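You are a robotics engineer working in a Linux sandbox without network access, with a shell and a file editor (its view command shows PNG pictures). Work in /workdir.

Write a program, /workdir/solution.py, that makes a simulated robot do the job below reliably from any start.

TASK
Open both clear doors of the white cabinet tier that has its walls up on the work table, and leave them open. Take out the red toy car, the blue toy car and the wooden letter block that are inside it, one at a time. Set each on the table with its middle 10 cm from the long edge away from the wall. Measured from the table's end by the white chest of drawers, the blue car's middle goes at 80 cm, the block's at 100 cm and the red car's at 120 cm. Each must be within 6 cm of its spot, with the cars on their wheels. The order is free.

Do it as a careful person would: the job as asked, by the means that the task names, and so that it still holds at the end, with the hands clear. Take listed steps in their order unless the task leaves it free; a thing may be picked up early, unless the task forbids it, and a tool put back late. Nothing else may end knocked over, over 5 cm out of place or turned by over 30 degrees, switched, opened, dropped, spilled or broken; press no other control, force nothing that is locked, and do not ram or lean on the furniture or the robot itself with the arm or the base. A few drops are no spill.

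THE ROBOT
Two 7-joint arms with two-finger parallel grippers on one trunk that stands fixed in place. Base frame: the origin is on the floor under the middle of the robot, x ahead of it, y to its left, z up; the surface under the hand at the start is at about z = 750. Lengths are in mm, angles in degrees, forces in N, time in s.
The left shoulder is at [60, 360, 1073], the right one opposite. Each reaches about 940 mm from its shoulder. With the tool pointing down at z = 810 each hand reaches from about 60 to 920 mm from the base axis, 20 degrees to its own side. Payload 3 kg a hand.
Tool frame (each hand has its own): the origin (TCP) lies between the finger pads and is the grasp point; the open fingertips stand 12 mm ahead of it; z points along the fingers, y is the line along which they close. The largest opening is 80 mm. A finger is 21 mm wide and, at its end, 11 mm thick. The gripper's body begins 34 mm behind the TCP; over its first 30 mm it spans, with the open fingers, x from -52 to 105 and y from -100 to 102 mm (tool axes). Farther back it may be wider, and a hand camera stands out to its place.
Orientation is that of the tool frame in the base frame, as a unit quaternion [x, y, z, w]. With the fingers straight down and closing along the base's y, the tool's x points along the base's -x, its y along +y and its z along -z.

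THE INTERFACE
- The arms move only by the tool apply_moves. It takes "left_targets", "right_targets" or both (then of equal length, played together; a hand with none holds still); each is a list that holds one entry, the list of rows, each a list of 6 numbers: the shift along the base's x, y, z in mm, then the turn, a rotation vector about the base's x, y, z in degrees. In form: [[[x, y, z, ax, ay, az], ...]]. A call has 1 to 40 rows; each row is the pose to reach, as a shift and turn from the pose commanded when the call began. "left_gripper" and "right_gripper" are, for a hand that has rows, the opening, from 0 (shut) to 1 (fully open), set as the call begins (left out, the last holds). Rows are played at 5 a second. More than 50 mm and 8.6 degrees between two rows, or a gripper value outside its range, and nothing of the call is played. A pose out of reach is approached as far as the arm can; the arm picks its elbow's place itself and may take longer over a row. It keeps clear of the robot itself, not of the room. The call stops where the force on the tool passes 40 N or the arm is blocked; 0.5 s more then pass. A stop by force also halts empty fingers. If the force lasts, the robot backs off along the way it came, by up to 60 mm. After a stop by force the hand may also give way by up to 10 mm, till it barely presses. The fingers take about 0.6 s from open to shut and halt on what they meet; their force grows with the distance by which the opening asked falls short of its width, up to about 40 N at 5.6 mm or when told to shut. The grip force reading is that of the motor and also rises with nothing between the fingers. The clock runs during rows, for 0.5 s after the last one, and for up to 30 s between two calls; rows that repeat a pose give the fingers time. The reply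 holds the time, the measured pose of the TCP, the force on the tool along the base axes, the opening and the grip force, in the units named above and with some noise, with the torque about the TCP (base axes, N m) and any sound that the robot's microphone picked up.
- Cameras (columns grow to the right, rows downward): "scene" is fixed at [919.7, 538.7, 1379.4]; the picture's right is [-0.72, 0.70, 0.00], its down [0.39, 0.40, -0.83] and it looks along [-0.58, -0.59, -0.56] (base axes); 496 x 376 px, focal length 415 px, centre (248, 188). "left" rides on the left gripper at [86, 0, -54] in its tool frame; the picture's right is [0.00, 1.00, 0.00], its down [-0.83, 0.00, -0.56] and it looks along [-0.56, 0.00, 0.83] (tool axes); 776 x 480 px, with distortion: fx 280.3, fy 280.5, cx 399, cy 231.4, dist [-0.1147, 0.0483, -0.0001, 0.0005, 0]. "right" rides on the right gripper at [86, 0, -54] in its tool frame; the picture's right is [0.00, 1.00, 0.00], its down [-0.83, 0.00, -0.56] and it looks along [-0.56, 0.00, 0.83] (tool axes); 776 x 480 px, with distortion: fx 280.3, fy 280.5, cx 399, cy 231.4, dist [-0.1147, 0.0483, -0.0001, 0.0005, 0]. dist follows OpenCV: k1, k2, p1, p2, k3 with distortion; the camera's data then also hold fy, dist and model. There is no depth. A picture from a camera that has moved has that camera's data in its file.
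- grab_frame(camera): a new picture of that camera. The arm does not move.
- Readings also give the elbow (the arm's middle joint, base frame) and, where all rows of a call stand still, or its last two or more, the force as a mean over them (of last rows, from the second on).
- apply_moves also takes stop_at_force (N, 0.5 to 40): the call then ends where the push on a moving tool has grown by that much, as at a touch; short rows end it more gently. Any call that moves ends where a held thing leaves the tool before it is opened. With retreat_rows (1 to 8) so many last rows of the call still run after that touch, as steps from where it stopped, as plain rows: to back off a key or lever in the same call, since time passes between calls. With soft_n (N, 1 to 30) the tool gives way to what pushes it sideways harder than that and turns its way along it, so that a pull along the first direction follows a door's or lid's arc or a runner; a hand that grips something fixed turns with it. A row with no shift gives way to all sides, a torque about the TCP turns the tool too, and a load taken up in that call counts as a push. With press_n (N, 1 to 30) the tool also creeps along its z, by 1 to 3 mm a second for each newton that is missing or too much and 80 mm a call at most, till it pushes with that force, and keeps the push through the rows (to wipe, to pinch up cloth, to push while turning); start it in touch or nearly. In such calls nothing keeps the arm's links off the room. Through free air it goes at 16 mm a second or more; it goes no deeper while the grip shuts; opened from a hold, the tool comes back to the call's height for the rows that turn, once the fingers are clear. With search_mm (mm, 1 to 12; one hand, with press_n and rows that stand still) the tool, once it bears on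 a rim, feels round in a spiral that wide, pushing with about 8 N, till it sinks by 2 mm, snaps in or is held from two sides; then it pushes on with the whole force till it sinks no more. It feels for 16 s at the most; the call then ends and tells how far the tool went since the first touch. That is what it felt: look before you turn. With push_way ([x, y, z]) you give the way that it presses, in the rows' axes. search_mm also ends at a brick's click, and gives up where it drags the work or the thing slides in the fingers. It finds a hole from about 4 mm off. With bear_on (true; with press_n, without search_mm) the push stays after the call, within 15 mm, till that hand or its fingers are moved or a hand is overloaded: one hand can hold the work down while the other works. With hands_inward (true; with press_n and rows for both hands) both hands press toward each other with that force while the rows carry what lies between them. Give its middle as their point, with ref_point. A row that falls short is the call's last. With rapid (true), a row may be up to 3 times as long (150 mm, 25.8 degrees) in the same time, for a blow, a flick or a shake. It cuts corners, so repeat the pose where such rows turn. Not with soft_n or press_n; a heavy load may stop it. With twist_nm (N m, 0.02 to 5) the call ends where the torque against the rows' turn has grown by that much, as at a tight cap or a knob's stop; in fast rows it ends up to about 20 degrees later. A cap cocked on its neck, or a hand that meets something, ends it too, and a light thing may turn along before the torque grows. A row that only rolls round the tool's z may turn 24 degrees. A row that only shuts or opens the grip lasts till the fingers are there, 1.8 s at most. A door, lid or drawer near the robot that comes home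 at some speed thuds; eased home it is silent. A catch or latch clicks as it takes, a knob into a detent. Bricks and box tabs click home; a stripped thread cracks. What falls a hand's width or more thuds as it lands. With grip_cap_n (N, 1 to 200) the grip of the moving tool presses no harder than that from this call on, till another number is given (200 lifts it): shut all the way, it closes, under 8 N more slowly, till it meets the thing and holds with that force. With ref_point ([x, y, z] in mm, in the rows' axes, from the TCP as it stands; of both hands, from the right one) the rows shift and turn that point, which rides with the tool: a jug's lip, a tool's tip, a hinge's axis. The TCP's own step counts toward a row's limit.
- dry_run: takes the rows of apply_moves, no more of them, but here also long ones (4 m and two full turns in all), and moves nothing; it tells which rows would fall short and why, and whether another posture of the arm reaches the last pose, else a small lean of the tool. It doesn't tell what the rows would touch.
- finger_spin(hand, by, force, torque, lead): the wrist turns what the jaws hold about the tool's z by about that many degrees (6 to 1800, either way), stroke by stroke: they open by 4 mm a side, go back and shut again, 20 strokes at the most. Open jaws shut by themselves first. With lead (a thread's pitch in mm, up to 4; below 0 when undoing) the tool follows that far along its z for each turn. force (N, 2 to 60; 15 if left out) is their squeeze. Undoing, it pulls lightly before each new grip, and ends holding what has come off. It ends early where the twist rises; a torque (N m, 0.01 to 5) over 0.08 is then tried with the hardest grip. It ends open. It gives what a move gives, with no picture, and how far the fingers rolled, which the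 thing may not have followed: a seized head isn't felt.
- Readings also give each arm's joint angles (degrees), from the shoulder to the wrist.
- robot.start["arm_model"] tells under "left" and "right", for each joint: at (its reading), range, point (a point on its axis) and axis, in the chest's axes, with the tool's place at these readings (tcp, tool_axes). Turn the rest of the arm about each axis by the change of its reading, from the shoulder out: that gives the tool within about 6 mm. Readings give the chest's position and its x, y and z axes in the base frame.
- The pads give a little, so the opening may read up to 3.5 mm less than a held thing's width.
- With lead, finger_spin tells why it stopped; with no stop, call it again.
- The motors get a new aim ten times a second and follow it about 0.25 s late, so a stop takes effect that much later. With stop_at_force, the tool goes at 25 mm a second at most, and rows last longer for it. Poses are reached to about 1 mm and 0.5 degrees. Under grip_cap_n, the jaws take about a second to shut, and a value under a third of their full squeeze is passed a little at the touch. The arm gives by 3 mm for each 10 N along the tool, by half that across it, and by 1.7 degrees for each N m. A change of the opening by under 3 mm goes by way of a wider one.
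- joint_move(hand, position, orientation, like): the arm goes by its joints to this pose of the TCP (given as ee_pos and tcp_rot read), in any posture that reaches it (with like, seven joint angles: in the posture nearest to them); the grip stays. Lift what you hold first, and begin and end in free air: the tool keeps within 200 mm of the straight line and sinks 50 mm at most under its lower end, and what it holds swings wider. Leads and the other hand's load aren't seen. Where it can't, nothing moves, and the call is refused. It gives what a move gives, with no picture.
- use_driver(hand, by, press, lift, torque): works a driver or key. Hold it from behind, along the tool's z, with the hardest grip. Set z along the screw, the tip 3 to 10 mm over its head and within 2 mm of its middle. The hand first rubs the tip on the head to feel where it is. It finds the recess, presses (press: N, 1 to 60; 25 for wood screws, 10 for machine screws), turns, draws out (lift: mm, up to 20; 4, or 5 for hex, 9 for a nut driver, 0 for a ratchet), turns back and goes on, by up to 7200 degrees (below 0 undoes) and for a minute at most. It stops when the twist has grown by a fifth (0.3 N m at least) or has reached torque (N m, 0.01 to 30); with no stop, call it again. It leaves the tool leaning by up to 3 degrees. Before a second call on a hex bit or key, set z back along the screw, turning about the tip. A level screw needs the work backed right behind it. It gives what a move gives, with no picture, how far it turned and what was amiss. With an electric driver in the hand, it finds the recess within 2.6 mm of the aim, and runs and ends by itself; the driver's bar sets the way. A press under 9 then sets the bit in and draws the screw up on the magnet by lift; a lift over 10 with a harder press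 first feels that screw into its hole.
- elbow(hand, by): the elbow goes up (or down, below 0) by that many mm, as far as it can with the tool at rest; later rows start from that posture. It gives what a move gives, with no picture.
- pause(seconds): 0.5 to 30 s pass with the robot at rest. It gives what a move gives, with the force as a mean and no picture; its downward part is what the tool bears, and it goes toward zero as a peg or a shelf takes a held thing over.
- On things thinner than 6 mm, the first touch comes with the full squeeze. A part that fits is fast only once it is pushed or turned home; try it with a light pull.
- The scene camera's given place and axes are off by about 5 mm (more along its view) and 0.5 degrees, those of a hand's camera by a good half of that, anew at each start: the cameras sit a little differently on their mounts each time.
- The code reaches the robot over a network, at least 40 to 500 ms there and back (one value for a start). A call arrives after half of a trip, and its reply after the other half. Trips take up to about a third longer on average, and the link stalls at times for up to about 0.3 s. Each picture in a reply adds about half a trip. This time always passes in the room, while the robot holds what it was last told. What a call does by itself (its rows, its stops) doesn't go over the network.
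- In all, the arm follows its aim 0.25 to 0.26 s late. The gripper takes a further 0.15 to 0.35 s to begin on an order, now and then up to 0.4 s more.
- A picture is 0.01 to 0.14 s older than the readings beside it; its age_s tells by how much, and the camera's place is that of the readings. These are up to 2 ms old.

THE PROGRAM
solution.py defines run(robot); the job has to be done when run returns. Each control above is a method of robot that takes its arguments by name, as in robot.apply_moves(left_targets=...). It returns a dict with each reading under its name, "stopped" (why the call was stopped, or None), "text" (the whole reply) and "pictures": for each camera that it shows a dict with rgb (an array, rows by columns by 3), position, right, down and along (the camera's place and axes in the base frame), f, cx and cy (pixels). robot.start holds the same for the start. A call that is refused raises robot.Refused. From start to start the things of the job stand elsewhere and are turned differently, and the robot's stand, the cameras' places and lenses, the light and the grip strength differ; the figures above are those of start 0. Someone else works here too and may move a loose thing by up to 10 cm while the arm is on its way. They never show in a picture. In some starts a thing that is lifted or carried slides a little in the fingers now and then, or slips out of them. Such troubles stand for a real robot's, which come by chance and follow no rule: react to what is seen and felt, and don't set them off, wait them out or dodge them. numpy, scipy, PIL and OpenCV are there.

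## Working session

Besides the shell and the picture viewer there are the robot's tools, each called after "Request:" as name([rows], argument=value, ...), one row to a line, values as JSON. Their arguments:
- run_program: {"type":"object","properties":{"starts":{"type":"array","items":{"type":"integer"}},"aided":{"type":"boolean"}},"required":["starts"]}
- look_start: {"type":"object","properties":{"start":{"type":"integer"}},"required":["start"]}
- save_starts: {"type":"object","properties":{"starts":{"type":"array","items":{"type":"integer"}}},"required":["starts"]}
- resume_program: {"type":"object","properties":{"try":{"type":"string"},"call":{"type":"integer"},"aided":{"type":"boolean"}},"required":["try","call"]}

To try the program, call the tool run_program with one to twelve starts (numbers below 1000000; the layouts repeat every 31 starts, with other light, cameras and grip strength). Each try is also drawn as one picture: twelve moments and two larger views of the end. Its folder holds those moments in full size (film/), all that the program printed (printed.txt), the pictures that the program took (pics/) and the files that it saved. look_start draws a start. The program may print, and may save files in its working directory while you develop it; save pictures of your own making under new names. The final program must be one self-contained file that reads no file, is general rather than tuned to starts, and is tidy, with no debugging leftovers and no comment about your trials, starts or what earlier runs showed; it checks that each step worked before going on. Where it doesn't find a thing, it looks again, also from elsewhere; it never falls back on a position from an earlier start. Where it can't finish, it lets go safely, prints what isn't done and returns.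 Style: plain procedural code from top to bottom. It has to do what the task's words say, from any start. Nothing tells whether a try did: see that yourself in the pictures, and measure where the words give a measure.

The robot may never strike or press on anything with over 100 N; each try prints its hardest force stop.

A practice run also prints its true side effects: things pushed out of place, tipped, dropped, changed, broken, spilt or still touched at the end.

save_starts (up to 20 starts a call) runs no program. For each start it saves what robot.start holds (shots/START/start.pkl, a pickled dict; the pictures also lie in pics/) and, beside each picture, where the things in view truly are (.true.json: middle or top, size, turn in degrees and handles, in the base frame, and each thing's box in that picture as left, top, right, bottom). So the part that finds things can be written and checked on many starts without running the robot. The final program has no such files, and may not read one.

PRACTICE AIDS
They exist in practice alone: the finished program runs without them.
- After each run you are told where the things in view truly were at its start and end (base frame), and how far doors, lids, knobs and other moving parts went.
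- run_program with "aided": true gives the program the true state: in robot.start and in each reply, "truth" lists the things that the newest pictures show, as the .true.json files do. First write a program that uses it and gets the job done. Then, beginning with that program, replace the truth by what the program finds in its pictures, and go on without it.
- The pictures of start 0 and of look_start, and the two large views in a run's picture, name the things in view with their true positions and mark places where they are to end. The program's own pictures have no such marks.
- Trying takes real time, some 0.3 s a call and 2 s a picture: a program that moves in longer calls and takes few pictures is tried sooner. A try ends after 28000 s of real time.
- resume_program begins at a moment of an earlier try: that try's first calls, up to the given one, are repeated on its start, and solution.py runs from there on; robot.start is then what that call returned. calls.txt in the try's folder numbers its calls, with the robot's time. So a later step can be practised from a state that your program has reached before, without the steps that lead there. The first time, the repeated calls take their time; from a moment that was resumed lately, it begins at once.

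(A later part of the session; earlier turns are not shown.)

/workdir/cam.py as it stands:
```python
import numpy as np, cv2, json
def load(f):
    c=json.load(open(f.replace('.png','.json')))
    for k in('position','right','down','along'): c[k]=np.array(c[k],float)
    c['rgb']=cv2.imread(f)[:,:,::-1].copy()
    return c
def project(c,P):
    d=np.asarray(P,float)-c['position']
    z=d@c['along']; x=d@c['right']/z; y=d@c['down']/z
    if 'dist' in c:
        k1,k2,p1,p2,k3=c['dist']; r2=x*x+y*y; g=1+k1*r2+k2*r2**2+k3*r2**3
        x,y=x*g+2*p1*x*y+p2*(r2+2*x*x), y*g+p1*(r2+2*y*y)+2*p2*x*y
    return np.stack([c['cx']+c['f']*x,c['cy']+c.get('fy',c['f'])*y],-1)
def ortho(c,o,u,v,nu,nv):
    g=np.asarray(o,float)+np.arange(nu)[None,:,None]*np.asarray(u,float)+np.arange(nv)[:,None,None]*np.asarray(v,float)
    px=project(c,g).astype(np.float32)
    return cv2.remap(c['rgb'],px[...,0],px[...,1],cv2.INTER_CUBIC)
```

View /workdir/view/a.png

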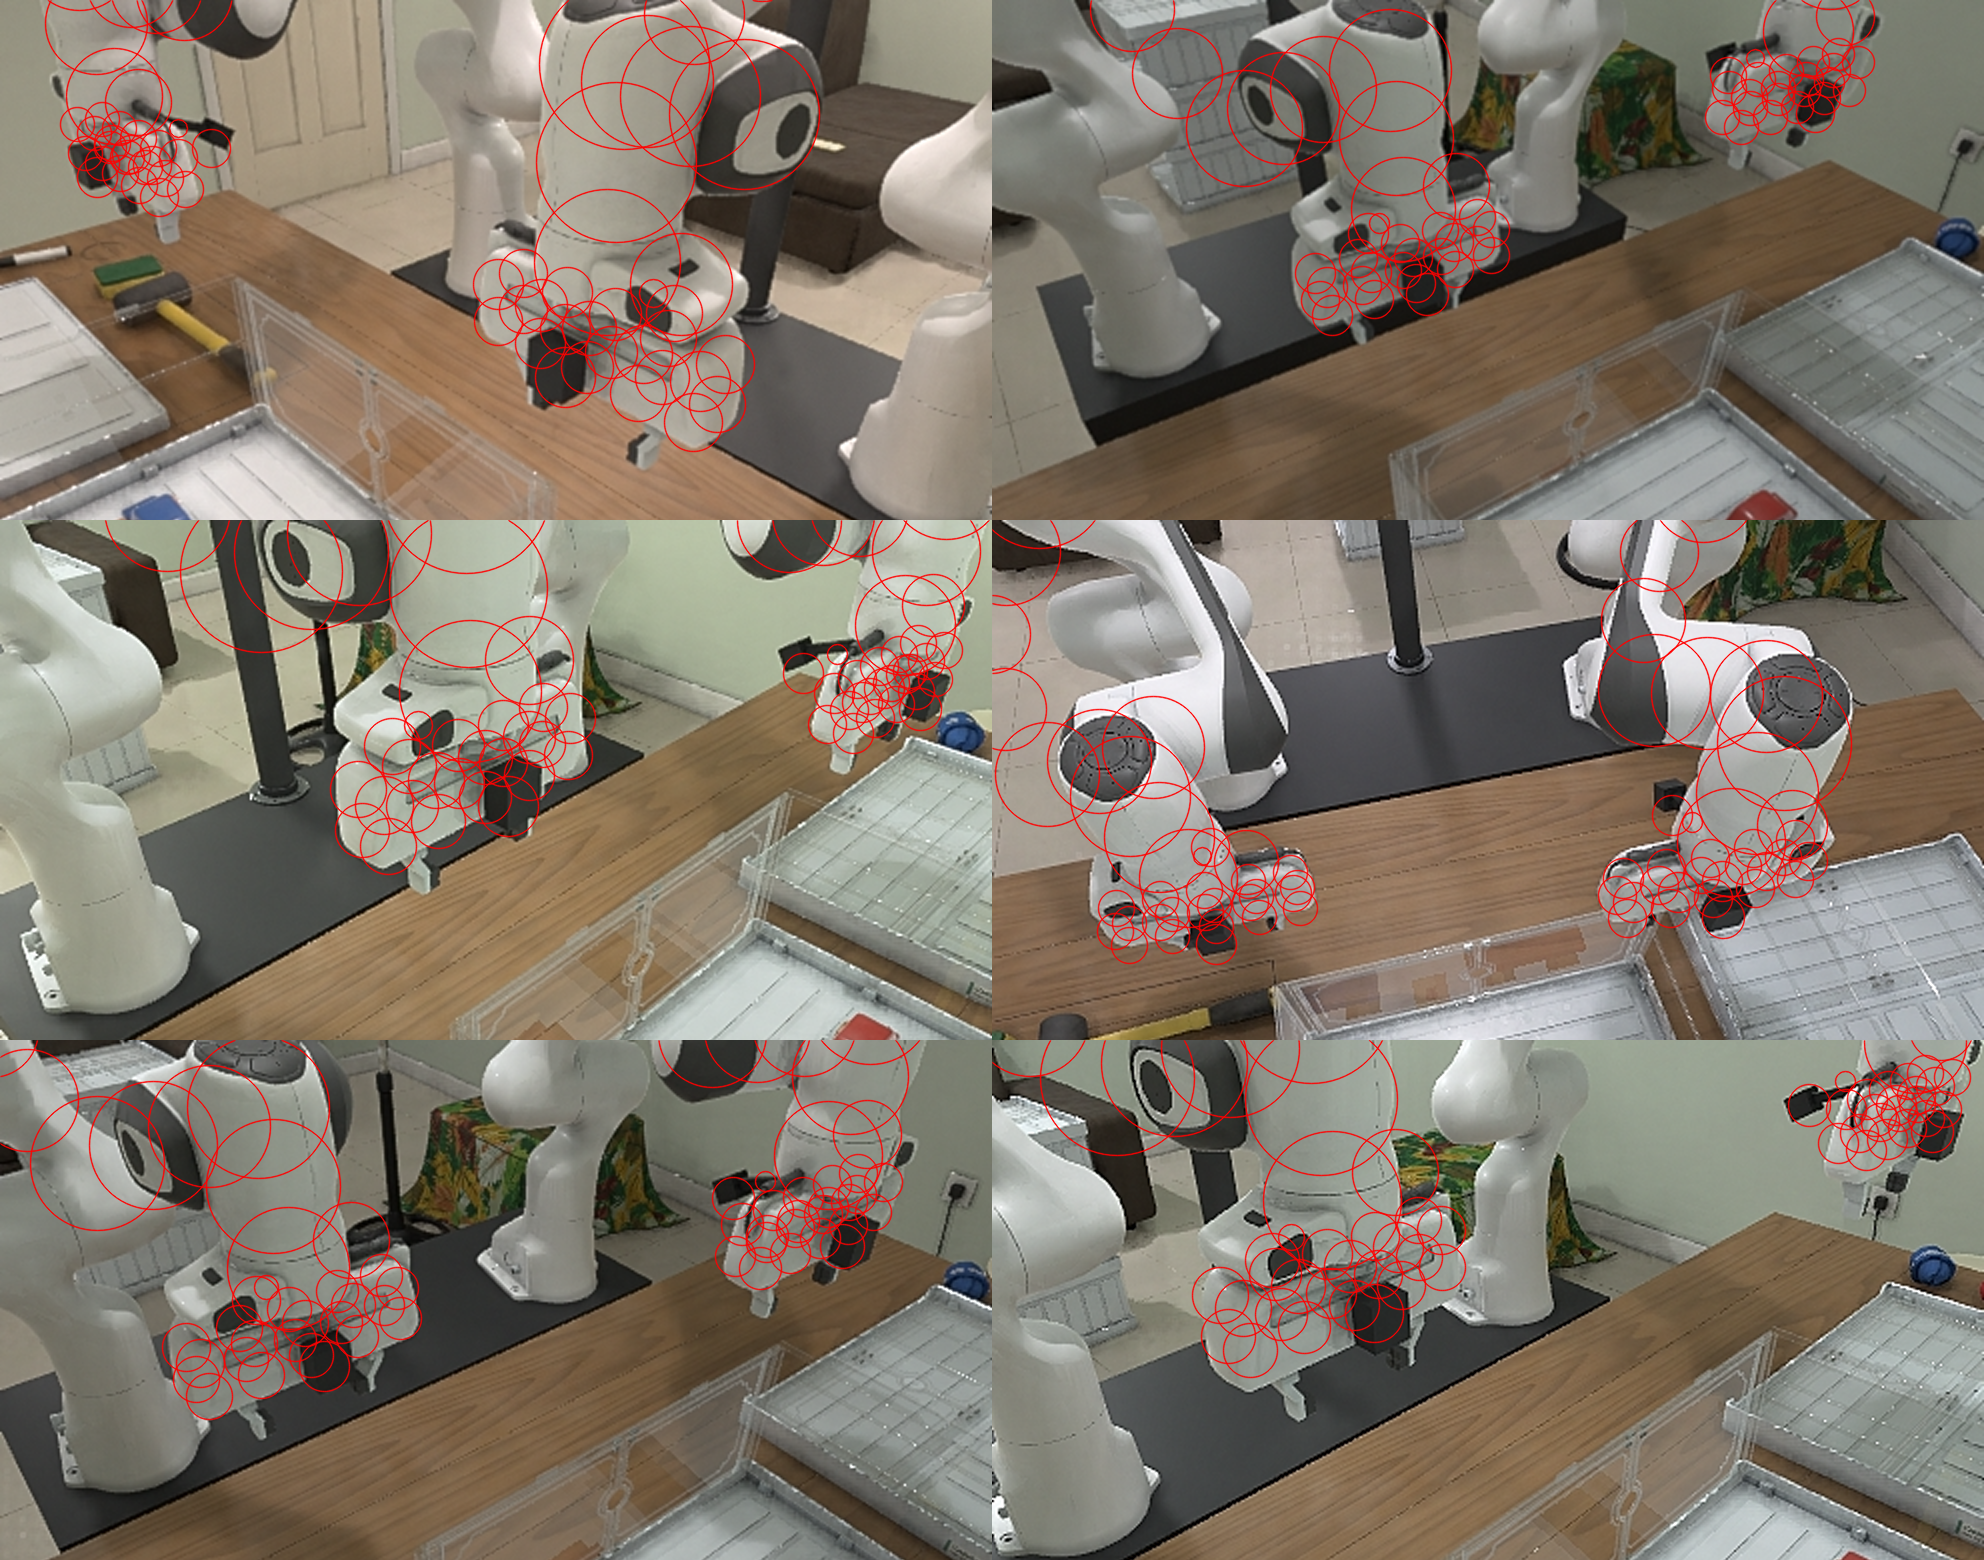

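```bash
cd /workdir; mkdir -p src; cat > src/a_head.py <<'E'
"""Opens both doors of the raised cabinet tier and sets its three toys on the table.

Lengths are in mm and angles in degrees. A hand's pose is [x, y, z, yaw, roll, pitch]:
yaw 0 closes the fingers along y, roll lifts one finger, pitch leans about the closing line.
A place on the table is [x, y, yaw]. The tier's own axes start in the middle of its doors
and point inward and to the left; the table's start at the front corner by the chest of drawers.
"""
import itertools

import cv2
import numpy as np
from scipy.optimize import minimize
from scipy.spatial.transform import Rotation

SIDE = {"left": 1, "right": -1}
TABLE_Z = 750.0
SPOTS = {"red car": (100, 1200), "blue car": (100, 800), "block": (100, 1000)}

TIER_FLOOR_Z = 763.0
HINGE_Y = 213.0
DOOR_AJAR, DOOR_OPEN = 18.0, 135.0
CARRY_Z = 1025.0
# Walls, rims, sill and top bar as (low, high) corners in the tier's axes.
TIER_BOXES = [((-4, -239, 952), (4, 239, 962)), ((-4, -112, 962), (4, -88, 971)), ((-4, 88, 962), (4, 112, 971)),
              ((-9, -243, 750), (5, 243, 790)), ((396, -243, 750), (411, 243, 971)),
              ((-4, 231, 750), (411, 240, 968)), ((-4, -240, 750), (411, -231, 968)),
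              ((-9, 222, 750), (411, 243, 788)), ((-9, -243, 750), (411, -222, 788)),
              ((-4, 210, 750), (4, 240, 962)), ((-4, -240, 750), (4, -210, 962))]

# The hand and wrist as balls (x, y, z, radius) in tool axes.
HAND_BALLS = ([(x, y, z, 18) for x in (-13, 13) for y in (-85, -43, 0, 43, 85) for z in (-52, -82)]
              + [(86, 0, -56, 22), (55, 0, -82, 12), (-35, 0, -54, 21), (0, 62, -128, 32), (0, -62, -128, 32),
                 (0, 0, -125, 46), (0, 0, -165, 46), (0, 0, -205, 47), (0, 0, -245, 47)])
# The forearm as balls (outward along the wrist's axis, toward the elbow, radius).
FOREARM_BALLS = [(14, 0, 47), (-32, 0, 47), (-78, 0, 47), (-88, 45, 38), (-85, 90, 34), (-70, 135, 38),
                 (-40, 180, 48), (0, 230, 58), (0, 300, 58)]


class GiveUp(Exception):
    """A step can't be finished."""


# ---------------------------------------------------------------- geometry

def about_z(degrees):
    return Rotation.from_euler("z", degrees, degrees=True).as_matrix()


def to_base(place, points):
    """Points given in the axes of a place, in the base frame."""
    return np.asarray(points, float) @ about_z(place[2]).T + [place[0], place[1], 0]


def to_local(place, points):
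    return (np.asarray(points, float) - [place[0], place[1], 0]) @ about_z(place[2])


def wrap(angle, period=360.0):
    return (angle + period / 2) % period - period / 2


def tool_rotation(pose):
    return Rotation.from_euler("ZXY", np.asarray(pose, float)[..., 3:] + [0, 0, 180], degrees=True)


def between(start, waypoints, step, turn):
    """Poses along straight legs through the waypoints, at most step mm and turn degrees apart."""
    poses = []
    for end in waypoints:
        change = np.asarray(end, float) - start
        count = max(np.linalg.norm(change[..., :3], axis=-1).max() / step,
                    np.abs(change[..., 3:]).sum(axis=-1).max() / turn, 1)
        count = int(np.ceil(count - 1e-6))
        poses += [start + change * i / count for i in range(1, count + 1)]
        start = poses[-1]
    return poses


E
cat > src/b_arm.py <<'E'
# ---------------------------------------------------------------- arm model

def arm_state(job, hand, joints):
    """For rows of joint angles: the TCP, the tool's axes, and each joint's point and axis."""
    model = job["arms"][hand]
    turn = np.tile(np.array(job["readings"]["chest axes"], float).T, (len(joints), 1, 1))
    shift = np.tile(np.array(job["readings"]["chest position"], float), (len(joints), 1))
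    points, axes = [], []
    for i in range(7):
        point, axis = np.array(model["point"][i]), np.array(model["axis"][i])
        points.append(turn @ point + shift)
        axes.append(turn @ axis)
        turn = turn @ Rotation.from_rotvec(np.outer(joints[:, i] - model["at"][i], axis), degrees=True).as_matrix()
        shift = points[-1] - turn @ point
    return turn @ model["tcp"] + shift, turn @ np.array(model["tool_axes"]).T, np.stack(points, 1), np.stack(axes, 1)


def solve_joints(job, hand, joints, poses, rounds):
    """Joint angles that reach the poses with the least change, and the mm by which they fall short."""
    wanted = tool_rotation(poses).as_matrix()
    for _ in range(rounds):
        tcp, tool, points, axes = arm_state(job, hand, joints)
        error = np.hstack([(poses[:, :3] - tcp) / 1000, Rotation.from_matrix(wanted @ tool.transpose(0, 2, 1)).as_rotvec()])
        jacobian = np.concatenate([np.cross(axes, (tcp[:, None] - points) / 1000), axes], axis=2)
        normal = jacobian.transpose(0, 2, 1) @ jacobian + 1e-4 * np.eye(6)
        change = np.degrees(jacobian @ np.linalg.solve(normal, error[..., None]))[..., 0]
        joints = joints + change / np.maximum(1, np.abs(change).max(axis=1, keepdims=True) / 20)
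    return joints, np.linalg.norm(error * [1000, 1000, 1000, 200, 200, 200], axis=1)


def elbow_up(job, hand, poses, swing=0.0):
    """Postures for the poses with the elbow up, swung outward by about swing degrees."""
    side = SIDE[hand]
    shoulder = np.array(job["arms"][hand]["point"][0])
    inward = -side * np.degrees(np.arctan2(poses[:, 1] - shoulder[1], poses[:, 0] - shoulder[0]))
    joints = np.tile([0.0, 15.0, 0.0, 105.0, 0.0, 60.0, 0.0], (len(poses), 1))
    joints[:, 0], joints[:, 2], joints[:, 6] = inward - swing, swing, inward + side * poses[:, 3]
    return solve_joints(job, hand, joints, poses, 14)[0]


def obstacles(job, but=None):
    """The tier, its open doors and the toys as boxes: (place, low corner, high corner)."""
    tier = job["tier"]
    boxes = [(tier, low, high) for low, high in TIER_BOXES]
    for side in (1, -1):
        hinge = to_base(tier, (0, side * HINGE_Y, 0))
        boxes.append(((hinge[0], hinge[1], tier[2] - side * (90 + DOOR_OPEN)), (0, -6, 790), (212, 6, 952)))
    for name, toy in job["toys"].items():
        if name != but:
            half = (18, 18, 36) if name == "block" else (62, 31, 62)
            boxes.append((toy["place"], (-half[0], -half[1], toy["floor"]), (half[0], half[1], toy["floor"] + half[2])))
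    return boxes


def finger_balls(opening):
    return [(x, side * (opening / 2 + out), z, radius) for side in (1, -1) for x in (-4, 4)
            for out, z, radius in ((6, 6, 7), (8, -9, 9), (13, -25, 13))]


def clearance(job, hand, joints, tool_balls, boxes):
    """For rows of joint angles: the least gap from the hand and forearm to the boxes."""
    tcp, tool, points, axes = arm_state(job, hand, joints)
    tool_balls, arm_balls = np.array(tool_balls, float), np.array(FOREARM_BALLS, float)
    back = axes[:, 4] * np.sign(np.sum(axes[:, 4] * (points[:, 3] - points[:, 5]), axis=1, keepdims=True))
    centres = np.concatenate([tcp[:, None] + tool_balls[:, :3] @ tool.transpose(0, 2, 1),
                              points[:, 5, None] + SIDE[hand] * arm_balls[:, :1] * axes[:, 5, None]
                              + arm_balls[:, 1:2] * back[:, None]], axis=1)
    radii = np.r_[tool_balls[:, 3], arm_balls[:, 2]]
    gap = np.full(len(joints), np.inf)
    for place, low, high in boxes:
        local = to_local(place, centres)
        gap = np.minimum(gap, (np.linalg.norm(local - np.clip(local, low, high), axis=2) - radii).min(axis=1))
    return gap


def try_paths(job, hand, joints, paths, tool_balls, boxes):
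    """Plays paths (rows of waypoints) on the model. Gives each one's least gap to the boxes
    and the least angle left to a joint's limit or to the stretched arm, negative if out of reach."""
    limits = np.array(job["arms"][hand]["range"], float)
    limits[3] = 34, 200
    gap, spare = np.full(len(paths), np.inf), np.full(len(paths), np.inf)
    legs = paths.transpose(1, 0, 2)
    for poses in [legs[0]] + between(legs[0], legs[1:], 30, 25):
        joints, short = solve_joints(job, hand, joints, poses, 3)
        gap = np.minimum(gap, clearance(job, hand, joints, tool_balls, boxes))
        spare = np.minimum(spare, np.minimum(joints - limits[:, 0], limits[:, 1] - joints).min(axis=1))
        spare[short > 2] = -1
    return gap, spare


E
cat > src/d_plan.py <<'E'
# ---------------------------------------------------------------- planning

def in_tier(job, point):
    depth, across, _ = to_local(job["tier"], (point[0], point[1], 0))
    return 0 < depth < 402 and abs(across) < 235


def grip_width(name, toy):
    if name == "block":
        return 36.0
    return 52.0 if abs(toy["roll"]) == 90 else 38.0


def grasp_pose(name, toy, angles):
    """The pose at which a hand, turned by these angles, closes on the toy's middle."""
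    roll, pitch = np.radians(np.abs(angles[1:]))
    lean = np.arccos(np.cos(roll) * np.cos(pitch))
    top = 36 if name == "block" else 50 if abs(toy["roll"]) == 90 else 62
    under_palm = top + (18 if name == "block" else 28) * np.tan(lean) - 32 / np.cos(lean)
    over_floor = 16 + 50 * np.sin(roll) + 10 * np.sin(pitch)
    least = 21 if name == "block" else 33
    middle = to_base(toy["place"], (0, -5 * np.sin(np.radians(toy["roll"])), 0))
    return np.array([middle[0], middle[1], toy["floor"] + max(least, under_palm, over_floor), *angles])


def way_in(job, name, toy, angles):
    """Three poses: high over the walls, just above the toy, and round it."""
    grasp = grasp_pose(name, toy, angles)
    above = grasp.copy()
    above[:3] -= 65 * tool_rotation(grasp).as_matrix()[:, 2]
    depth, across, _ = to_local(job["tier"], above[:3])
    if in_tier(job, grasp):
        depth, across = np.clip(depth, 135, 160), np.clip(across, -110, 110)
    elif abs(across) < 400:
        depth = min(depth, -130)
    return np.array([[*to_base(job["tier"], (depth, across, CARRY_Z)), *angles], above, grasp])


def plan_grasp(job, name):
    """The hand, posture and way in that keep clearest of everything with the least lean."""
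    toy = job["toys"][name]
    opening = min(80.0, grip_width(name, toy) + 32)
    quarter = 90 if name == "block" else 180
    pitches = (0, -10, 10, -20, 20, -30, 30, -40, 40) if name == "block" else (0, -10, 10, -20, 20)
    boxes = obstacles(job, but=name)
    goal_side = np.sign(to_base(job["table"], (*SPOTS[name], 0))[1])
    best = None
    for rolls in ((0,), (-10, 10, -20, 20, -30, 30)):
        for hand, side in SIDE.items():
            yaws = [yaw for yaw in wrap(toy["place"][2], quarter) + np.arange(-360, 361, quarter) if -230 < side * yaw < 125]
            choices = np.array(list(itertools.product(yaws, rolls, pitches, (0, 50, -50))), float)
            paths = np.array([way_in(job, name, toy, choice[:3]) for choice in choices])
            joints = elbow_up(job, hand, paths[:, 0], choices[:, 3])
            gap, spare = try_paths(job, hand, joints, paths, HAND_BALLS + finger_balls(opening), boxes)
            merit = (np.minimum(gap, 22) + 0.4 * np.minimum(spare, 15) + (side == goal_side)
                     - np.abs(choices) @ [0.005, 0.5, 0.12, 0.02])
            merit[(gap < 3) | (spare < 2)] = -np.inf
            i = merit.argmax()
            if np.isfinite(merit[i]) and (best is None or merit[i] > best["merit"]):
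                best = {"hand": hand, "path": paths[i], "joints": joints[i], "opening": opening,
                        "merit": merit[i], "gap": gap[i], "spare": spare[i], "swing": choices[i, 3]}
        if best is not None and best["gap"] > 9:
            break
    return best


E
cat > cover.py <<'E'
import pickle,time,sys
exec(''.join(open(f'src/{f}.py').read() for f in('a_head','b_arm','d_plan')))
np.set_printoptions(precision=0,suppress=True)
st=pickle.load(open('shots/0/start.pkl','rb'))
def mk(X,Y,tx=0,ty=0):
    toy=lambda u,v,yaw:{'place':np.array([X+u,Y+v,yaw],float),'roll':0,'floor':763.}
    return {'arms':st['arm_model'],'readings':st,'tier':np.array([X,Y,0.]),'table':np.array([180+tx,-1000+ty,0.]),
     'toys':{'red car':toy(181,110,-90),'blue car':toy(181,-110,-90),'block':toy(151,0,-90)}}
def show(b): return None if b is None else (b['hand'],b['path'][2][3:],b['swing'],'gap %.0f spare %.0f'%(b['gap'],b['spare']),b['joints'])
if __name__=='__main__':
  for X,Y in[(559,0),(615,0),(584,-35),(561,-50),(584,-94),(584,19),(634,16),(608,0)]:
    job=mk(X,Y)
    for n in list(job['toys']):
        t=time.time();b=plan_grasp(job,n);print(X,Y,n,show(b),'%.1fs'%(time.time()-t)); del job['toys'][n]
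E
python3 cover.py
```

```text
559 0 red car ('left', array([90.,  0.,  0.]), np.float64(-50.0), 'gap 33 spare 21', array([ 51.,  37., -41.,  81.,  25.,  71.,  98.])) 0.3s
559 0 blue car ('right', array([-90.,   0.,   0.]), np.float64(-50.0), 'gap 33 spare 21', array([ 51.,  37., -41.,  82.,  25.,  71.,  98.])) 0.3s
559 0 block ('right', array([ 0.,  0., 10.]), np.float64(0.0), 'gap 38 spare 4', array([27., 56.,  1., 38.,  4., 95., 28.])) 0.7s
615 0 red car ('left', array([90.,  0.,  0.]), np.float64(-50.0), 'gap 33 spare 21', array([ 41.,  49., -38.,  60.,  28.,  79.,  98.])) 0.3s
615 0 blue car ('right', array([-90.,   0.,   0.]), np.float64(-50.0), 'gap 33 spare 21', array([ 41.,  49., -38.,  60.,  29.,  79.,  98.])) 0.3s
615 0 block ('right', array([ 90.,   0., -10.]), np.float64(-50.0), 'gap 14 spare 18', array([ 41.,  53., -34.,  52.,  37.,  79., -77.])) 0.6s
584 -35 red car ('left', array([90.,  0.,  0.]), np.float64(-50.0), 'gap 33 spare 19', array([ 48.,  45., -40.,  68.,  28.,  76., 100.])) 0.3s
584 -35 blue car ('right', array([-90.,   0.,   0.]), np.float64(-50.0), 'gap 33 spare 25', array([ 46.,  40., -41.,  77.,  26.,  73.,  94.])) 0.3s
584 -35 block ('right', array([ 90.,   0., -10.]), np.float64(-50.0), 'gap 17 spare 38', array([ 48.,  42., -37.,  73.,  35.,  72., -82.])) 0.6s
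561 -50 red car ('left', array([90.,  0.,  0.]), np.float64(-50.0), 'gap 33 spare 17', array([ 52.,  42., -40.,  74.,  27.,  74., 102.])) 0.3s
561 -50 blue car ('right', array([-90.,   0.,   0.]), np.float64(-50.0), 'gap 33 spare 25', array([ 49.,  34., -42.,  86.,  24.,  69.,  94.])) 0.3s
561 -50 block ('right', array([ 0.,  0., 10.]), np.float64(0.0), 'gap 39 spare 22', array([24., 45.,  1., 56.,  4., 88., 24.])) 0.6s
584 -94 red car ('left', array([90.,  0.,  0.]), np.float64(-50.0), 'gap 30 spare 13', array([ 46.,  52., -38.,  55.,  29.,  81., 106.])) 0.3s
584 -94 blue car ('right', array([-90.,   0.,   0.]), np.float64(0.0), 'gap 33 spare 16', array([ 13.,  30.,  -0.,  83.,   0.,  67., 103.])) 0.3s
584 -94 block ('right', array([ 0.,  0., 10.]), np.float64(0.0), 'gap 41 spare 18', array([20., 47.,  1., 52.,  3., 90., 20.])) 0.7s
584 19 red car ('left', array([90.,  0.,  0.]), np.float64(-50.0), 'gap 33 spare 23', array([ 47.,  41., -41.,  75.,  26.,  73.,  96.])) 0.3s
584 19 blue car ('right', array([-90.,   0.,   0.]), np.float64(-50.0), 'gap 33 spare 20', array([ 47.,  44., -40.,  70.,  27.,  75.,  99.])) 0.2s
584 19 block ('left', array([-90.,   0., -10.]), np.float64(-50.0), 'gap 17 spare 36', array([ 48.,  43., -36.,  70.,  35.,  73., -81.])) 0.6s
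634 16 red car ('left', array([90.,  0.,  0.]), np.float64(0.0), 'gap 27 spare 11', array([ 18.,  48.,   0.,  53.,  -0.,  79., 108.])) 0.3s
634 16 blue car ('right', array([-90.,   0.,  10.]), np.float64(-50.0), 'gap 26 spare 13', array([ 35.,  52., -34.,  53.,  37.,  80.,  96.])) 0.3s
634 16 block ('left', array([-90.,   0., -20.]), np.float64(0.0), 'gap 12 spare 22', array([ 18.,  47.,   4.,  57.,  17.,  69., -75.])) 0.6s
608 0 red car ('left', array([90.,  0.,  0.]), np.float64(-50.0), 'gap 33 spare 21', array([ 42.,  47., -39.,  63.,  28.,  78.,  98.])) 0.2s
608 0 blue car ('right', array([-90.,   0.,   0.]), np.float64(-50.0), 'gap 33 spare 21', array([ 42.,  47., -39.,  63.,  28.,  78.,  98.])) 0.2s
608 0 block ('right', array([ 90.,   0., -10.]), np.float64(-50.0), 'gap 15 spare 22', array([ 43.,  51., -34.,  56.,  36.,  78., -78.])) 0.6s
```

```bash
cd /workdir; cat > cover2.py <<'E'
from cover import *
rng=np.random.default_rng(0)
mode=sys.argv[1]
L=[(559,0),(615,0),(584,-35),(561,-50),(584,-94),(584,19),(634,16),(608,0),(584,-40),(584,-40)]
def overlap(job,n):
    t=job['toys'][n]; h=(18,18) if n=='block' else (62,31)
    pts=to_base(t['place'],[(a*h[0],b*h[1],795 if n=='block' else 780) for a in np.linspace(-1,1,7) for b in(-1,0,1)]+[(a*h[0],b*h[1],780) for a in(-1,1) for b in(-1,1)])
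    for pl,lo,hi in obstacles(job,n):
        l=to_local(pl,pts)
        if (np.linalg.norm(l-np.clip(l,lo,hi),axis=1)<2).any(): return True
    return False
res=[]
for i in range(int(sys.argv[2])):
    X,Y=L[rng.integers(len(L))]; n=['red car','blue car','block'][i%3]
    job=mk(X,Y)
    if n=='block': del job['toys']['red car'],job['toys']['blue car']
    if n=='blue car': del job['toys']['red car']
    t=job['toys'][n]; p0=t['place'].copy()
    while True:
        if mode=='move':
            a=rng.uniform(0,6.28);r=rng.uniform(50,100); t['place']=p0+[r*np.cos(a),r*np.sin(a),rng.uniform(-25,25)]
        else:
            t['place']=np.array([X+rng.uniform(20,380),Y+rng.uniform(-200,200),rng.uniform(-180,180)]); t['roll']=0 if n=='block' else rng.choice([0,90,-90])
        if not overlap(job,n): break
    b=plan_grasp(job,n); res.append(b is not None)
    if b is None or b['gap']<7 or b['path'][2][4]!=0: print(X,Y,n,t['place']-[X,Y,0],t['roll'],show(b) and show(b)[:4])
print(np.mean(res))
E
python3 cover2.py move 90 > /tmp/m.txt & python3 cover2.py drop 75 > /tmp/d.txt; wait; sed 's/np.float64//;s/array//' /tmp/m.txt /tmp/d.txt
```

```text
584 -40 red car [218.  22. -85.] 0 None
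634 16 blue car [ 266.  -92. -106.] 0 None
559 0 block [ 88. -17. -94.] 0 ('right', ([-4., 10., 20.]), (0.0), 'gap 25 spare 23')
584 19 blue car [ 265. -120.  -82.] 0 ('right', ([-82.,  10.,   0.]), (-50.0), 'gap 29 spare 6')
584 19 red car [116. 100. -91.] 0 ('left', ([-91., -10.,   0.]), (0.0), 'gap 23 spare 35')
608 0 blue car [ 121. -139.  -85.] 0 ('right', ([-85., -10.,   0.]), (-50.0), 'gap 33 spare 21')
584 19 block [  78.   60. -104.] 0 ('left', ([76., 20., 20.]), (0.0), 'gap 26 spare 16')
561 -50 red car [195.  50. -71.] 0 ('left', ([-71.,   0.,   0.]), (0.0), 'gap 6 spare 20')
559 0 blue car [ 124. -141.  -81.] 0 ('right', ([-81., -10.,   0.]), (0.0), 'gap 22 spare 17')
634 16 red car [253.  89. -94.] 0 ('left', ([ 86., -20.,  20.]), (-50.0), 'gap 19 spare 3')
615 0 blue car [ 96. -88. -90.] 0 ('right', ([-90., -10.,   0.]), (-50.0), 'gap 15 spare 11')
584 19 red car [274. 119. -66.] 0 ('left', ([114., -10.,  10.]), (-50.0), 'gap 32 spare 3')
584 -40 blue car [240. -31. -71.] 0 ('right', ([-71.,  10.,   0.]), (0.0), 'gap 23 spare 20')
584 -40 red car [237.  81. -88.] 0 ('left', ([-88.,  10., -10.]), (0.0), 'gap 23 spare 20')
584 -40 blue car [  91.  -76. -113.] 0 ('right', ([67., 20.,  0.]), (0.0), 'gap 28 spare 26')
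608 0 red car [268. 119. -89.] 0 ('left', ([ 91., -20.,  10.]), (-50.0), 'gap 20 spare 16')
615 0 red car [121.  86. -94.] 0 ('left', ([86., 10., 10.]), (0.0), 'gap 33 spare 16')
584 -94 red car [ 254.  149. -101.] 0 None
608 0 block [215.  25. -94.] 0 ('left', ([ 86., -10.,  20.]), (0.0), 'gap 34 spare 17')
561 -50 red car [ 269.   97. -100.] 0 ('left', ([ 80., -10.,   0.]), (0.0), 'gap 30 spare 6')
561 -50 red car [ 108.   80. -105.] 0 ('left', ([75., 10., 10.]), (0.0), 'gap 27 spare 22')
584 19 block [106. -22. -76.] 0 ('right', ([14., 10., 10.]), (0.0), 'gap 21 spare 15')
608 0 red car [ 102.   51. -111.] 0 ('left', ([69.,  0., 20.]), (0.0), 'gap 6 spare 35')
584 -40 blue car [  94. -110. -106.] 0 ('right', ([74., 10., 20.]), (50.0), 'gap 20 spare 14')
634 16 block [ 231.   33. -111.] 0 ('left', ([ 69., -30.,  20.]), (-50.0), 'gap 22 spare 14')
615 0 block [ 101.  -56. -107.] 0 ('right', ([-17.,  10.,  20.]), (0.0), 'gap 32 spare 4')
584 -35 red car [  92.  106. -110.] 0 ('left', ([70., 10., 20.]), (-50.0), 'gap 23 spare 27')
584 -94 red car [204.  40. -74.] 0 None
584 -94 blue car [ 270. -114.  -91.] 0 ('right', ([-91.,  10.,   0.]), (0.0), 'gap 33 spare 13')
634 16 block [  68.   44. -111.] 0 None
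584 -40 red car [ 114.  148. -109.] 0 ('left', ([71., 10.,  0.]), (-50.0), 'gap 23 spare 24')
608 0 blue car [ 93. -64. -66.] 0 ('right', ([-66., -10.,  20.]), (0.0), 'gap 19 spare 12')
584 19 red car [ 237.   46. -100.] 0 ('left', ([-100.,   10.,    0.]), (0.0), 'gap 26 spare 20')
584 -35 blue car [ 132. -133.  -95.] 0 ('right', ([-95., -10.,   0.]), (-50.0), 'gap 40 spare 19')
608 0 block [217.  33. -94.] 0 ('left', ([ 86., -10.,  20.]), (0.0), 'gap 36 spare 18')
634 16 red car [133.  81. -68.] 0 ('left', ([-68., -10., -10.]), (0.0), 'gap 23 spare 26')
634 16 block [186. -68. -74.] 0 ('right', ([ 16.,  10., -10.]), (-50.0), 'gap 22 spare 16')
584 19 red car [ 249.  109. -106.] 0 ('left', ([ 74., -10.,   0.]), (0.0), 'gap 29 spare 26')
584 -94 blue car [ 205.  -38. -114.] 0 ('right', ([ 66.,  20., -20.]), (0.0), 'gap 6 spare 24')
634 16 block [217. -60. -87.] 0 ('right', ([-87.,  20.,  20.]), (-50.0), 'gap 13 spare 18')
615 0 red car [119.  79. -65.] 0 ('left', ([-65., -10.,   0.]), (0.0), 'gap 24 spare 18')
608 0 blue car [227. -45. -80.] 0 ('right', ([-80.,  10.,  20.]), (0.0), 'gap 26 spare 9')
584 -94 red car [227. 132. -86.] 0 ('right', ([ 94., -10., -20.]), (0.0), 'gap 31 spare 6')
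584 -40 blue car [ 217.  -18. -110.] 0 None
584 -94 red car [239. 125. -68.] 0 ('right', ([-68.,  20.,  10.]), (-50.0), 'gap 22 spare 8')
615 0 blue car [ 92. -91. -81.] 0 ('right', ([-81., -10.,  20.]), (0.0), 'gap 15 spare 25')
608 0 blue car [ 272. -120.  -76.] 0 ('right', ([-76.,  20.,   0.]), (-50.0), 'gap 17 spare 10')
559 0 red car [112. 152. -80.] 0 ('left', ([100.,  10.,   0.]), (-50.0), 'gap 20 spare 13')
584 19 blue car [ 106. -154.  -89.] 0 ('right', ([-89., -10.,   0.]), (-50.0), 'gap 21 spare 21')
584 -94 red car [ 107.  116. -102.] 0 ('left', ([78., 10., 10.]), (-50.0), 'gap 28 spare 17')
615 0 blue car [ 113. -145.  -97.] 0 ('right', ([-97., -10.,   0.]), (-50.0), 'gap 27 spare 13')
634 16 block [116. -70. -96.] 0 ('right', ([-6., 10., 10.]), (-50.0), 'gap 20 spare 4')
634 16 red car [252. 103. -73.] 0 ('left', ([107., -20.,  20.]), (-50.0), 'gap 23 spare 17')
584 19 blue car [ 255. -104. -106.] 0 ('right', ([-106.,   10.,   10.]), (-50.0), 'gap 36 spare 9')
0.9333333333333333
584 -40 red car [ 83. 145.  15.] -90 None
584 -40 red car [280.  10. -68.] 0 None
608 0 red car [ 106.  151. -159.] -90 None
561 -50 blue car [ 74. -20. 107.] -90 None
584 -35 block [  39.  -38. -109.] 0 ('right', ([161., -10., -30.]), (0.0), 'gap 7 spare 12')
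584 -40 red car [293.  -1.  11.] 0 None
584 -40 block [ 61.  92. 154.] 0 ('left', ([64., 10., 30.]), (-50.0), 'gap 7 spare 22')
634 16 red car [316.  -8. -96.] -90 None
584 -40 blue car [ 179.  172. -165.] -90 None
608 0 block [ 241. -189.   79.] 0 None
561 -50 red car [293.   5. 154.] 0 ('right', ([-26.,  30.,   0.]), (0.0), 'gap 3 spare 12')
584 -35 blue car [311.  24. -76.] 90 None
584 -94 block [315.  51. 165.] 0 ('right', ([ 75., -30., -40.]), (0.0), 'gap 17 spare 6')
584 -94 red car [299. -76. -83.] -90 None
584 19 blue car [312.  67. 165.] -90 None
584 19 block [289. 144. -91.] 0 ('left', ([ 89., -20.,   0.]), (-50.0), 'gap 19 spare 22')
584 -40 red car [71. 68. 77.] -90 ('left', ([77., 20., 20.]), (0.0), 'gap 15 spare 2')
615 0 blue car [162. 164.  22.] -90 None
584 19 block [90. 10.  8.] 0 ('left', ([  8., -10.,  20.]), (0.0), 'gap 25 spare 14')
561 -50 red car [  88.   69. -110.] 0 ('left', ([70., 10., 20.]), (0.0), 'gap 19 spare 29')
634 16 blue car [ 200.   98. -116.] -90 ('left', ([ 64., -10.,   0.]), (-50.0), 'gap 23 spare 17')
561 -50 block [  43.   90. -148.] 0 ('left', ([32.,  0., 30.]), (0.0), 'gap 4 spare 19')
634 16 blue car [311.  -4. 176.] 90 None
615 0 block [367. 120.  -7.] 0 None
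584 -40 blue car [321. -47. -63.] 0 None
634 16 block [301.  -6. -28.] 0 None
584 -40 red car [308. -71. 107.] -90 None
608 0 blue car [ 327. -144.   73.] -90 None
584 -35 block [373. 190.   1.] 0 None
584 -40 red car [291. 166.  -9.] 0 None
584 -40 blue car [273. -82.  96.] 90 ('right', ([-84.,  10.,  10.]), (0.0), 'gap 23 spare 5')
584 19 block [  54.  -43. -153.] 0 ('right', ([207., -30., -10.]), (50.0), 'gap 16 spare 17')
584 -94 red car [276.  28. 117.] -90 None
634 16 block [ 66.  90. -79.] 0 None
584 19 red car [ 89. 145.  23.] 0 None
634 16 block [ 360. -120.    4.] 0 None
561 -50 red car [75. 36. 71.] -90 None
561 -50 red car [290.  57.  81.] 0 ('left', ([ 81., -20.,  10.]), (0.0), 'gap 20 spare 4')
584 -40 block [293.  77. 149.] 0 ('left', ([ 59., -30.,   0.]), (-50.0), 'gap 12 spare 6')
584 -40 block [ 115.  132. -118.] 0 ('left', ([62., 10., 10.]), (-50.0), 'gap 19 spare 22')
559 0 red car [284.   8. -13.] 90 ('left', ([-193.,   10.,   20.]), (0.0), 'gap 20 spare 10')
615 0 block [370.  68.  11.] 0 None
615 0 red car [323.  -5.  -9.] -90 None
584 -35 blue car [ 76.  85. 124.] 0 ('left', ([-56., -20.,   0.]), (0.0), 'gap 16 spare 22')
634 16 block [153.  30.  23.] 0 ('left', ([-67., -10., -20.]), (0.0), 'gap 19 spare 27')
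559 0 red car [ 304.   43. -111.] 90 ('left', ([ 69., -30.,   0.]), (-50.0), 'gap 23 spare 23')
559 0 red car [298. 128. -37.] 90 ('left', ([-37.,  10., -10.]), (0.0), 'gap 15 spare 17')
615 0 block [241. -70.  78.] 0 ('right', ([ 78., -10., -20.]), (0.0), 'gap 22 spare 13')
615 0 red car [ 234.   89. -127.] 0 ('left', ([ 53., -20.,   0.]), (-50.0), 'gap 34 spare 22')
584 -35 blue car [283.  27. 144.] -90 ('right', ([-36.,  30., -10.]), (-50.0), 'gap 20 spare 11')
615 0 red car [115. 145. -83.] 90 ('left', ([97., 10.,  0.]), (-50.0), 'gap 25 spare 13')
608 0 block [  74. -151. -152.] 0 None
0.6266666666666667
```

```bash
cd /workdir; cat > col.py <<'E'
import pickle,json,numpy as np,cv2
from cam import project
np.set_printoptions(precision=2,suppress=True,linewidth=200)
def truth(s):
    th={}
    for c in ['scene','left','right']:
        for t in json.load(open(f'shots/{s}/pics/000_{c}.true.json'))['things']: th[t['name']]=t
    return th
if __name__=='__main__':
  A={}
  for s in range(40):
    d=pickle.load(open(f'shots/{s}/start.pkl','rb')); X,Y,_=truth(s)['base tier door frame']['centre']
    for h in('left','right'):
        c=d['pictures'][h]
        for n,P in dict(floor=[(X+280,Y+v,763) for v in range(-100,100,10)],table=[(X-50,Y+v,750) for v in range(-200,200,10)],red=[(X+181+u,Y+118+v,825) for u in(-8,0,8) for v in(-10,0,10)],blue=[(X+181+u,Y-102+v,825) for u in(-8,0,8) for v in(-10,0,10)],blk=[(X+151+u,Y+v,799) for u in(-10,0,10) for v in(-10,0,10)]).items():
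            px=np.round(project(c,P)).astype(int); ok=(px[:,0]>0)&(px[:,0]<775)&(px[:,1]>0)&(px[:,1]<305)
            if ok.sum()>3: A.setdefault(n,[]).append(np.median(c['rgb'][px[ok,1],px[ok,0]],0))
  for n,v in A.items():
    v=np.array(v); print(n,len(v))
    for nm,x in dict(mean=v.mean(1),lRG=np.log(v[:,0]/v[:,1]),lGB=np.log(v[:,1]/v[:,2])).items(): print('   ',nm,np.percentile(x,[0,5,25,50,75,95,100]))
E
python3 col.py
```

```text
table 78
    mean [ 70.17  81.08  92.58 100.5  109.08 122.29 148.  ]
    lRG [0.17 0.2  0.22 0.24 0.26 0.31 0.32]
    lGB [0.23 0.24 0.29 0.32 0.35 0.39 0.43]
red 56
    mean [ 69.33  73.83  84.83  89.5  101.08 117.08 142.83]
    lRG [0.1  0.67 0.72 0.75 0.78 0.83 0.86]
    lGB [0.02 0.05 0.08 0.1  0.14 0.17 0.2 ]
blue 56
    mean [ 78.67  83.33  91.12 100.83 109.67 130.92 142.  ]
    lRG [-0.37 -0.33 -0.3  -0.28 -0.24 -0.17 -0.07]
    lGB [-0.43 -0.42 -0.38 -0.36 -0.33 -0.26 -0.01]
blk 71
    mean [ 91.67 114.   135.5  147.33 162.83 181.83 207.  ]
    lRG [0.03 0.11 0.15 0.18 0.23 0.35 0.41]
    lGB [0.06 0.13 0.18 0.25 0.27 0.31 0.34]
floor 45
    mean [152.67 160.63 178.33 188.5  206.5  224.87 237.  ]
    lRG [-0.09 -0.07 -0.05 -0.03 -0.01  0.03  0.06]
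    lGB [-0.06 -0.04 -0.02 -0.01  0.02  0.04  0.05]
```

```bash
cd /workdir; cat > src/c_move.py <<'E'
# ---------------------------------------------------------------- moving

def measured_pose(job, hand):
    yaw, roll, pitch = Rotation.from_quat(job["readings"][hand + "_tcp_rot"]).as_euler("ZXY", degrees=True)
    near = job["aim"][hand][3] if hand in job["aim"] else 0.0
    return np.array([*job["readings"][hand + "_ee_pos"], near + wrap(yaw - near), roll, wrap(pitch - 180)])


def take_reply(job, hand, reply, aim):
    """Keeps the readings and the pose that the next rows will count from."""
    job["readings"].update(reply)
    job["aim"][hand] = np.array(aim, float)
    reached = measured_pose(job, hand)
    if reply["stopped"] or np.linalg.norm(reached[:3] - job["aim"][hand][:3]) > 4:
        job["aim"][hand] = reached


def move(job, hand, waypoints, step=45, opening=None, **options):
    """Moves the hand straight through the waypoints. Gives the reason if it was stopped."""
    poses = between(job["aim"][hand], waypoints, step, 8)
    if opening is not None:
        options[hand + "_gripper"] = opening / 80
    while poses:
        start = job["aim"][hand]
        count = 1
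        while count < min(len(poses), 40) and np.abs(poses[count][3:] - start[3:]).sum() < 170:
            count += 1
        part, poses = np.array(poses[:count]), poses[count:]
        turns = (tool_rotation(part) * tool_rotation(start).inv()).as_rotvec(degrees=True)
        options[hand + "_targets"] = [np.hstack([part[:, :3] - start[:3], turns]).tolist()]
        reply = job["robot"].apply_moves(**options)
        take_reply(job, hand, reply, part[-1])
        if reply["stopped"]:
            return reply["stopped"]
    return None


def set_grip(job, hand, opening, force=200):
    """Opens or shuts the fingers with the hand at rest. Gives the opening that they end at."""
    move(job, hand, [job["aim"][hand]], opening=opening, grip_cap_n=force)
    return job["readings"][hand + "_width"]


def shifted(pose, by):
    return np.asarray(pose, float) + [*by, 0, 0, 0]


def travel(job, hand, pose, joints=None):
    """Takes an empty hand to a pose high over everything, into a posture with the elbow up."""
    pose = np.array(pose, float)
    if job["aim"][hand][2] < TRAVEL_Z - 10:
        move(job, hand, [shifted(job["aim"][hand], (0, 0, TRAVEL_Z - job["aim"][hand][2]))])
    if joints is None:
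        joints = elbow_up(job, hand, pose[None])[0]
    try:
        reply = job["robot"].joint_move(hand=hand, position=pose[:3].tolist(),
                                        orientation=tool_rotation(pose).as_quat().tolist(), like=joints.tolist())
        take_reply(job, hand, reply, pose)
    except job["robot"].Refused:
        move(job, hand, [pose])


def park(job, hand):
    pose = np.array([400, SIDE[hand] * 500, 1100, 0, 0, 0], float)
    if np.abs(job["aim"][hand] - pose).max() > 10:
        travel(job, hand, pose)


def take_turn(job, hand):
    """Gets the other hand out of this one's way."""
    park(job, "left" if hand == "right" else "right")


E
sed -i 's/^CARRY_Z = 1025.0/CARRY_Z = 1025.0\nTRAVEL_Z = 1075.0/' src/a_head.py
cat > src/dev_log.py <<'E'
import pickle,time
LOG=[]
class Spy:
    def __init__(s,robot): s.r=robot; s.start=robot.start; s.Refused=robot.Refused; s.last=dict(robot.start); s.truth=robot.start.get('truth')
    def __getattr__(s,name):
        def call(**kw):
            try: r=getattr(s.r,name)(**kw)
            except s.Refused as e:
                print('  REFUSED',name,e); raise
            s.truth=r.get('truth')
            if name=='grab_frame':
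                p=dict(r['pictures'][kw['camera']]); p['truth']=r.get('truth'); p['cam']=kw['camera']; p['tag']=TAG[0]
                p['state']={k:v for k,v in s.last.items() if k.startswith(('left_','right_','time'))}
                LOG.append(p); pickle.dump(LOG,open('log.pkl','wb'))
                if r.get('truth'): print('  PIC',len(LOG)-1,TAG[0],[(t['name'][:3],t['centre'],t['yaw'],t['tilt']) for t in r['truth'] if t['name'] in('toy car','letter block')],[t['centre'][:2] for t in r['truth'] if t['name']=='base tier door frame'])
            elif 'time_s' in r:
                s.last.update(r)
                h=kw.get('hand') or ('left' if 'left_targets' in kw else 'right')
                std=('left_','right_','chest','time_s','left joints','right joints')
                print('  %5.1f'%r['time_s'],name[:5],h[0],r[h+'_ee_pos'],'F',r[h+'_ft_force'],'w',r[h+'_width'],'J',np.round(r[h+'_joint angles']).astype(int).tolist(),*[l[:110] for l in r['text'].split('\n') if not l.startswith(std)])
            return r
        return call
TAG=['']
def true_of(job,name):
    return [t for t in (job['robot'].truth or []) if t['name']==name]
E
cat > src/dev_collect.py <<'E'
def snap(job,hand,tag):
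    TAG[0]=tag; job['robot'].grab_frame(camera=hand)
def see(job):
    for t in true_of(job,'toy car')+true_of(job,'letter block'):
        if t['name']=='letter block': n='block'
        else: n=min(('red car','blue car'),key=lambda n:np.linalg.norm(job['toys'][n]['place'][:2]-t['centre'][:2]))
        job['toys'][n]={'place':np.array([*t['centre'][:2],t['yaw']]),'roll':0,'floor':t['foot_top_z'][0]}
def run(robot):
    robot=Spy(robot)
    job={'robot':robot,'readings':dict(robot.start),'arms':robot.start['arm_model'],'aim':{}}
    for h in SIDE: job['aim'][h]=measured_pose(job,h)
    seed=int(abs(robot.start['left_ee_pos'][0]*10)+abs(robot.start['right_ee_pos'][1]*10))
    rng=np.random.default_rng(seed)
    travel(job,'right',[380,-620,1100,-80,0,-10]); snap(job,'right','table')
    travel(job,'left',[430,0,1090,0,0,0]); snap(job,'left','tier')
    X,Y,_=true_of(job,'base tier door frame')[0]['centre']
    job['tier']=np.array([X,Y,0.]); job['table']=np.array([180.,-1000,0])
    toy=lambda u,v,yaw:{'place':np.array([X+u,Y+v,yaw],float),'roll':0,'floor':763.}
    job['toys']={'red car':toy(181,110,-90),'blue car':toy(181,-110,-90),'block':toy(151,0,-90)}
    for name in SPOTS:
        for attempt in range(2):
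            plan=plan_grasp(job,name)
            if plan is None: print('NOPLAN'); break
            h=plan['hand']; path=plan['path']; take_turn(job,h)
            print('PLAN',name,h,path[2],plan['gap'],plan['spare'],plan['joints'].round())
            ready=path[0].copy(); ready[:3]=X+50,ready[1],TRAVEL_Z
            travel(job,h,ready,plan['joints'])
            move(job,h,[path[0]],opening=plan['opening']); snap(job,h,'hover'); old=job['toys'][name]['place']; see(job)
            if np.linalg.norm(old[:2]-job['toys'][name]['place'][:2])<6:
                move(job,h,[path[1]]); snap(job,h,'above'); see(job)
            if np.linalg.norm(old[:2]-job['toys'][name]['place'][:2])>=6:
                print('MOVED',name,old,job['toys'][name]['place']); move(job,h,[path[0],ready]); continue
            move(job,h,[path[2]],step=20)
            w=set_grip(job,h,0)
            if move(job,h,[path[1],path[0]]): print('SLIP',name)
            else:
                d=path[0].copy()
                if rng.random()<0.6 or name=='block': d[:2]=X-rng.uniform(130,170),d[1]*1.3
                d[3:]+=rng.uniform(-12,12,3)*[1,1,0.5]*(d[0]<X)
                if move(job,h,[d]): print('SLIP',name)
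            set_grip(job,h,80)
            print('DROP',name,job['aim'][h].round())
            d=job['aim'][h].copy(); d[2]=1060; d[0]=min(d[0],X+110); move(job,h,[d,d,d]); snap(job,h,'dropped'); see(job)
            move(job,h,[ready])
            break
    travel(job,h,[X-150,Y,1080,0,0,0]); snap(job,h,'survey')
E
cat src/{a_head,b_arm,c_move,d_plan,dev_log,dev_collect}.py > solution.py
```

```text
(no output)
```

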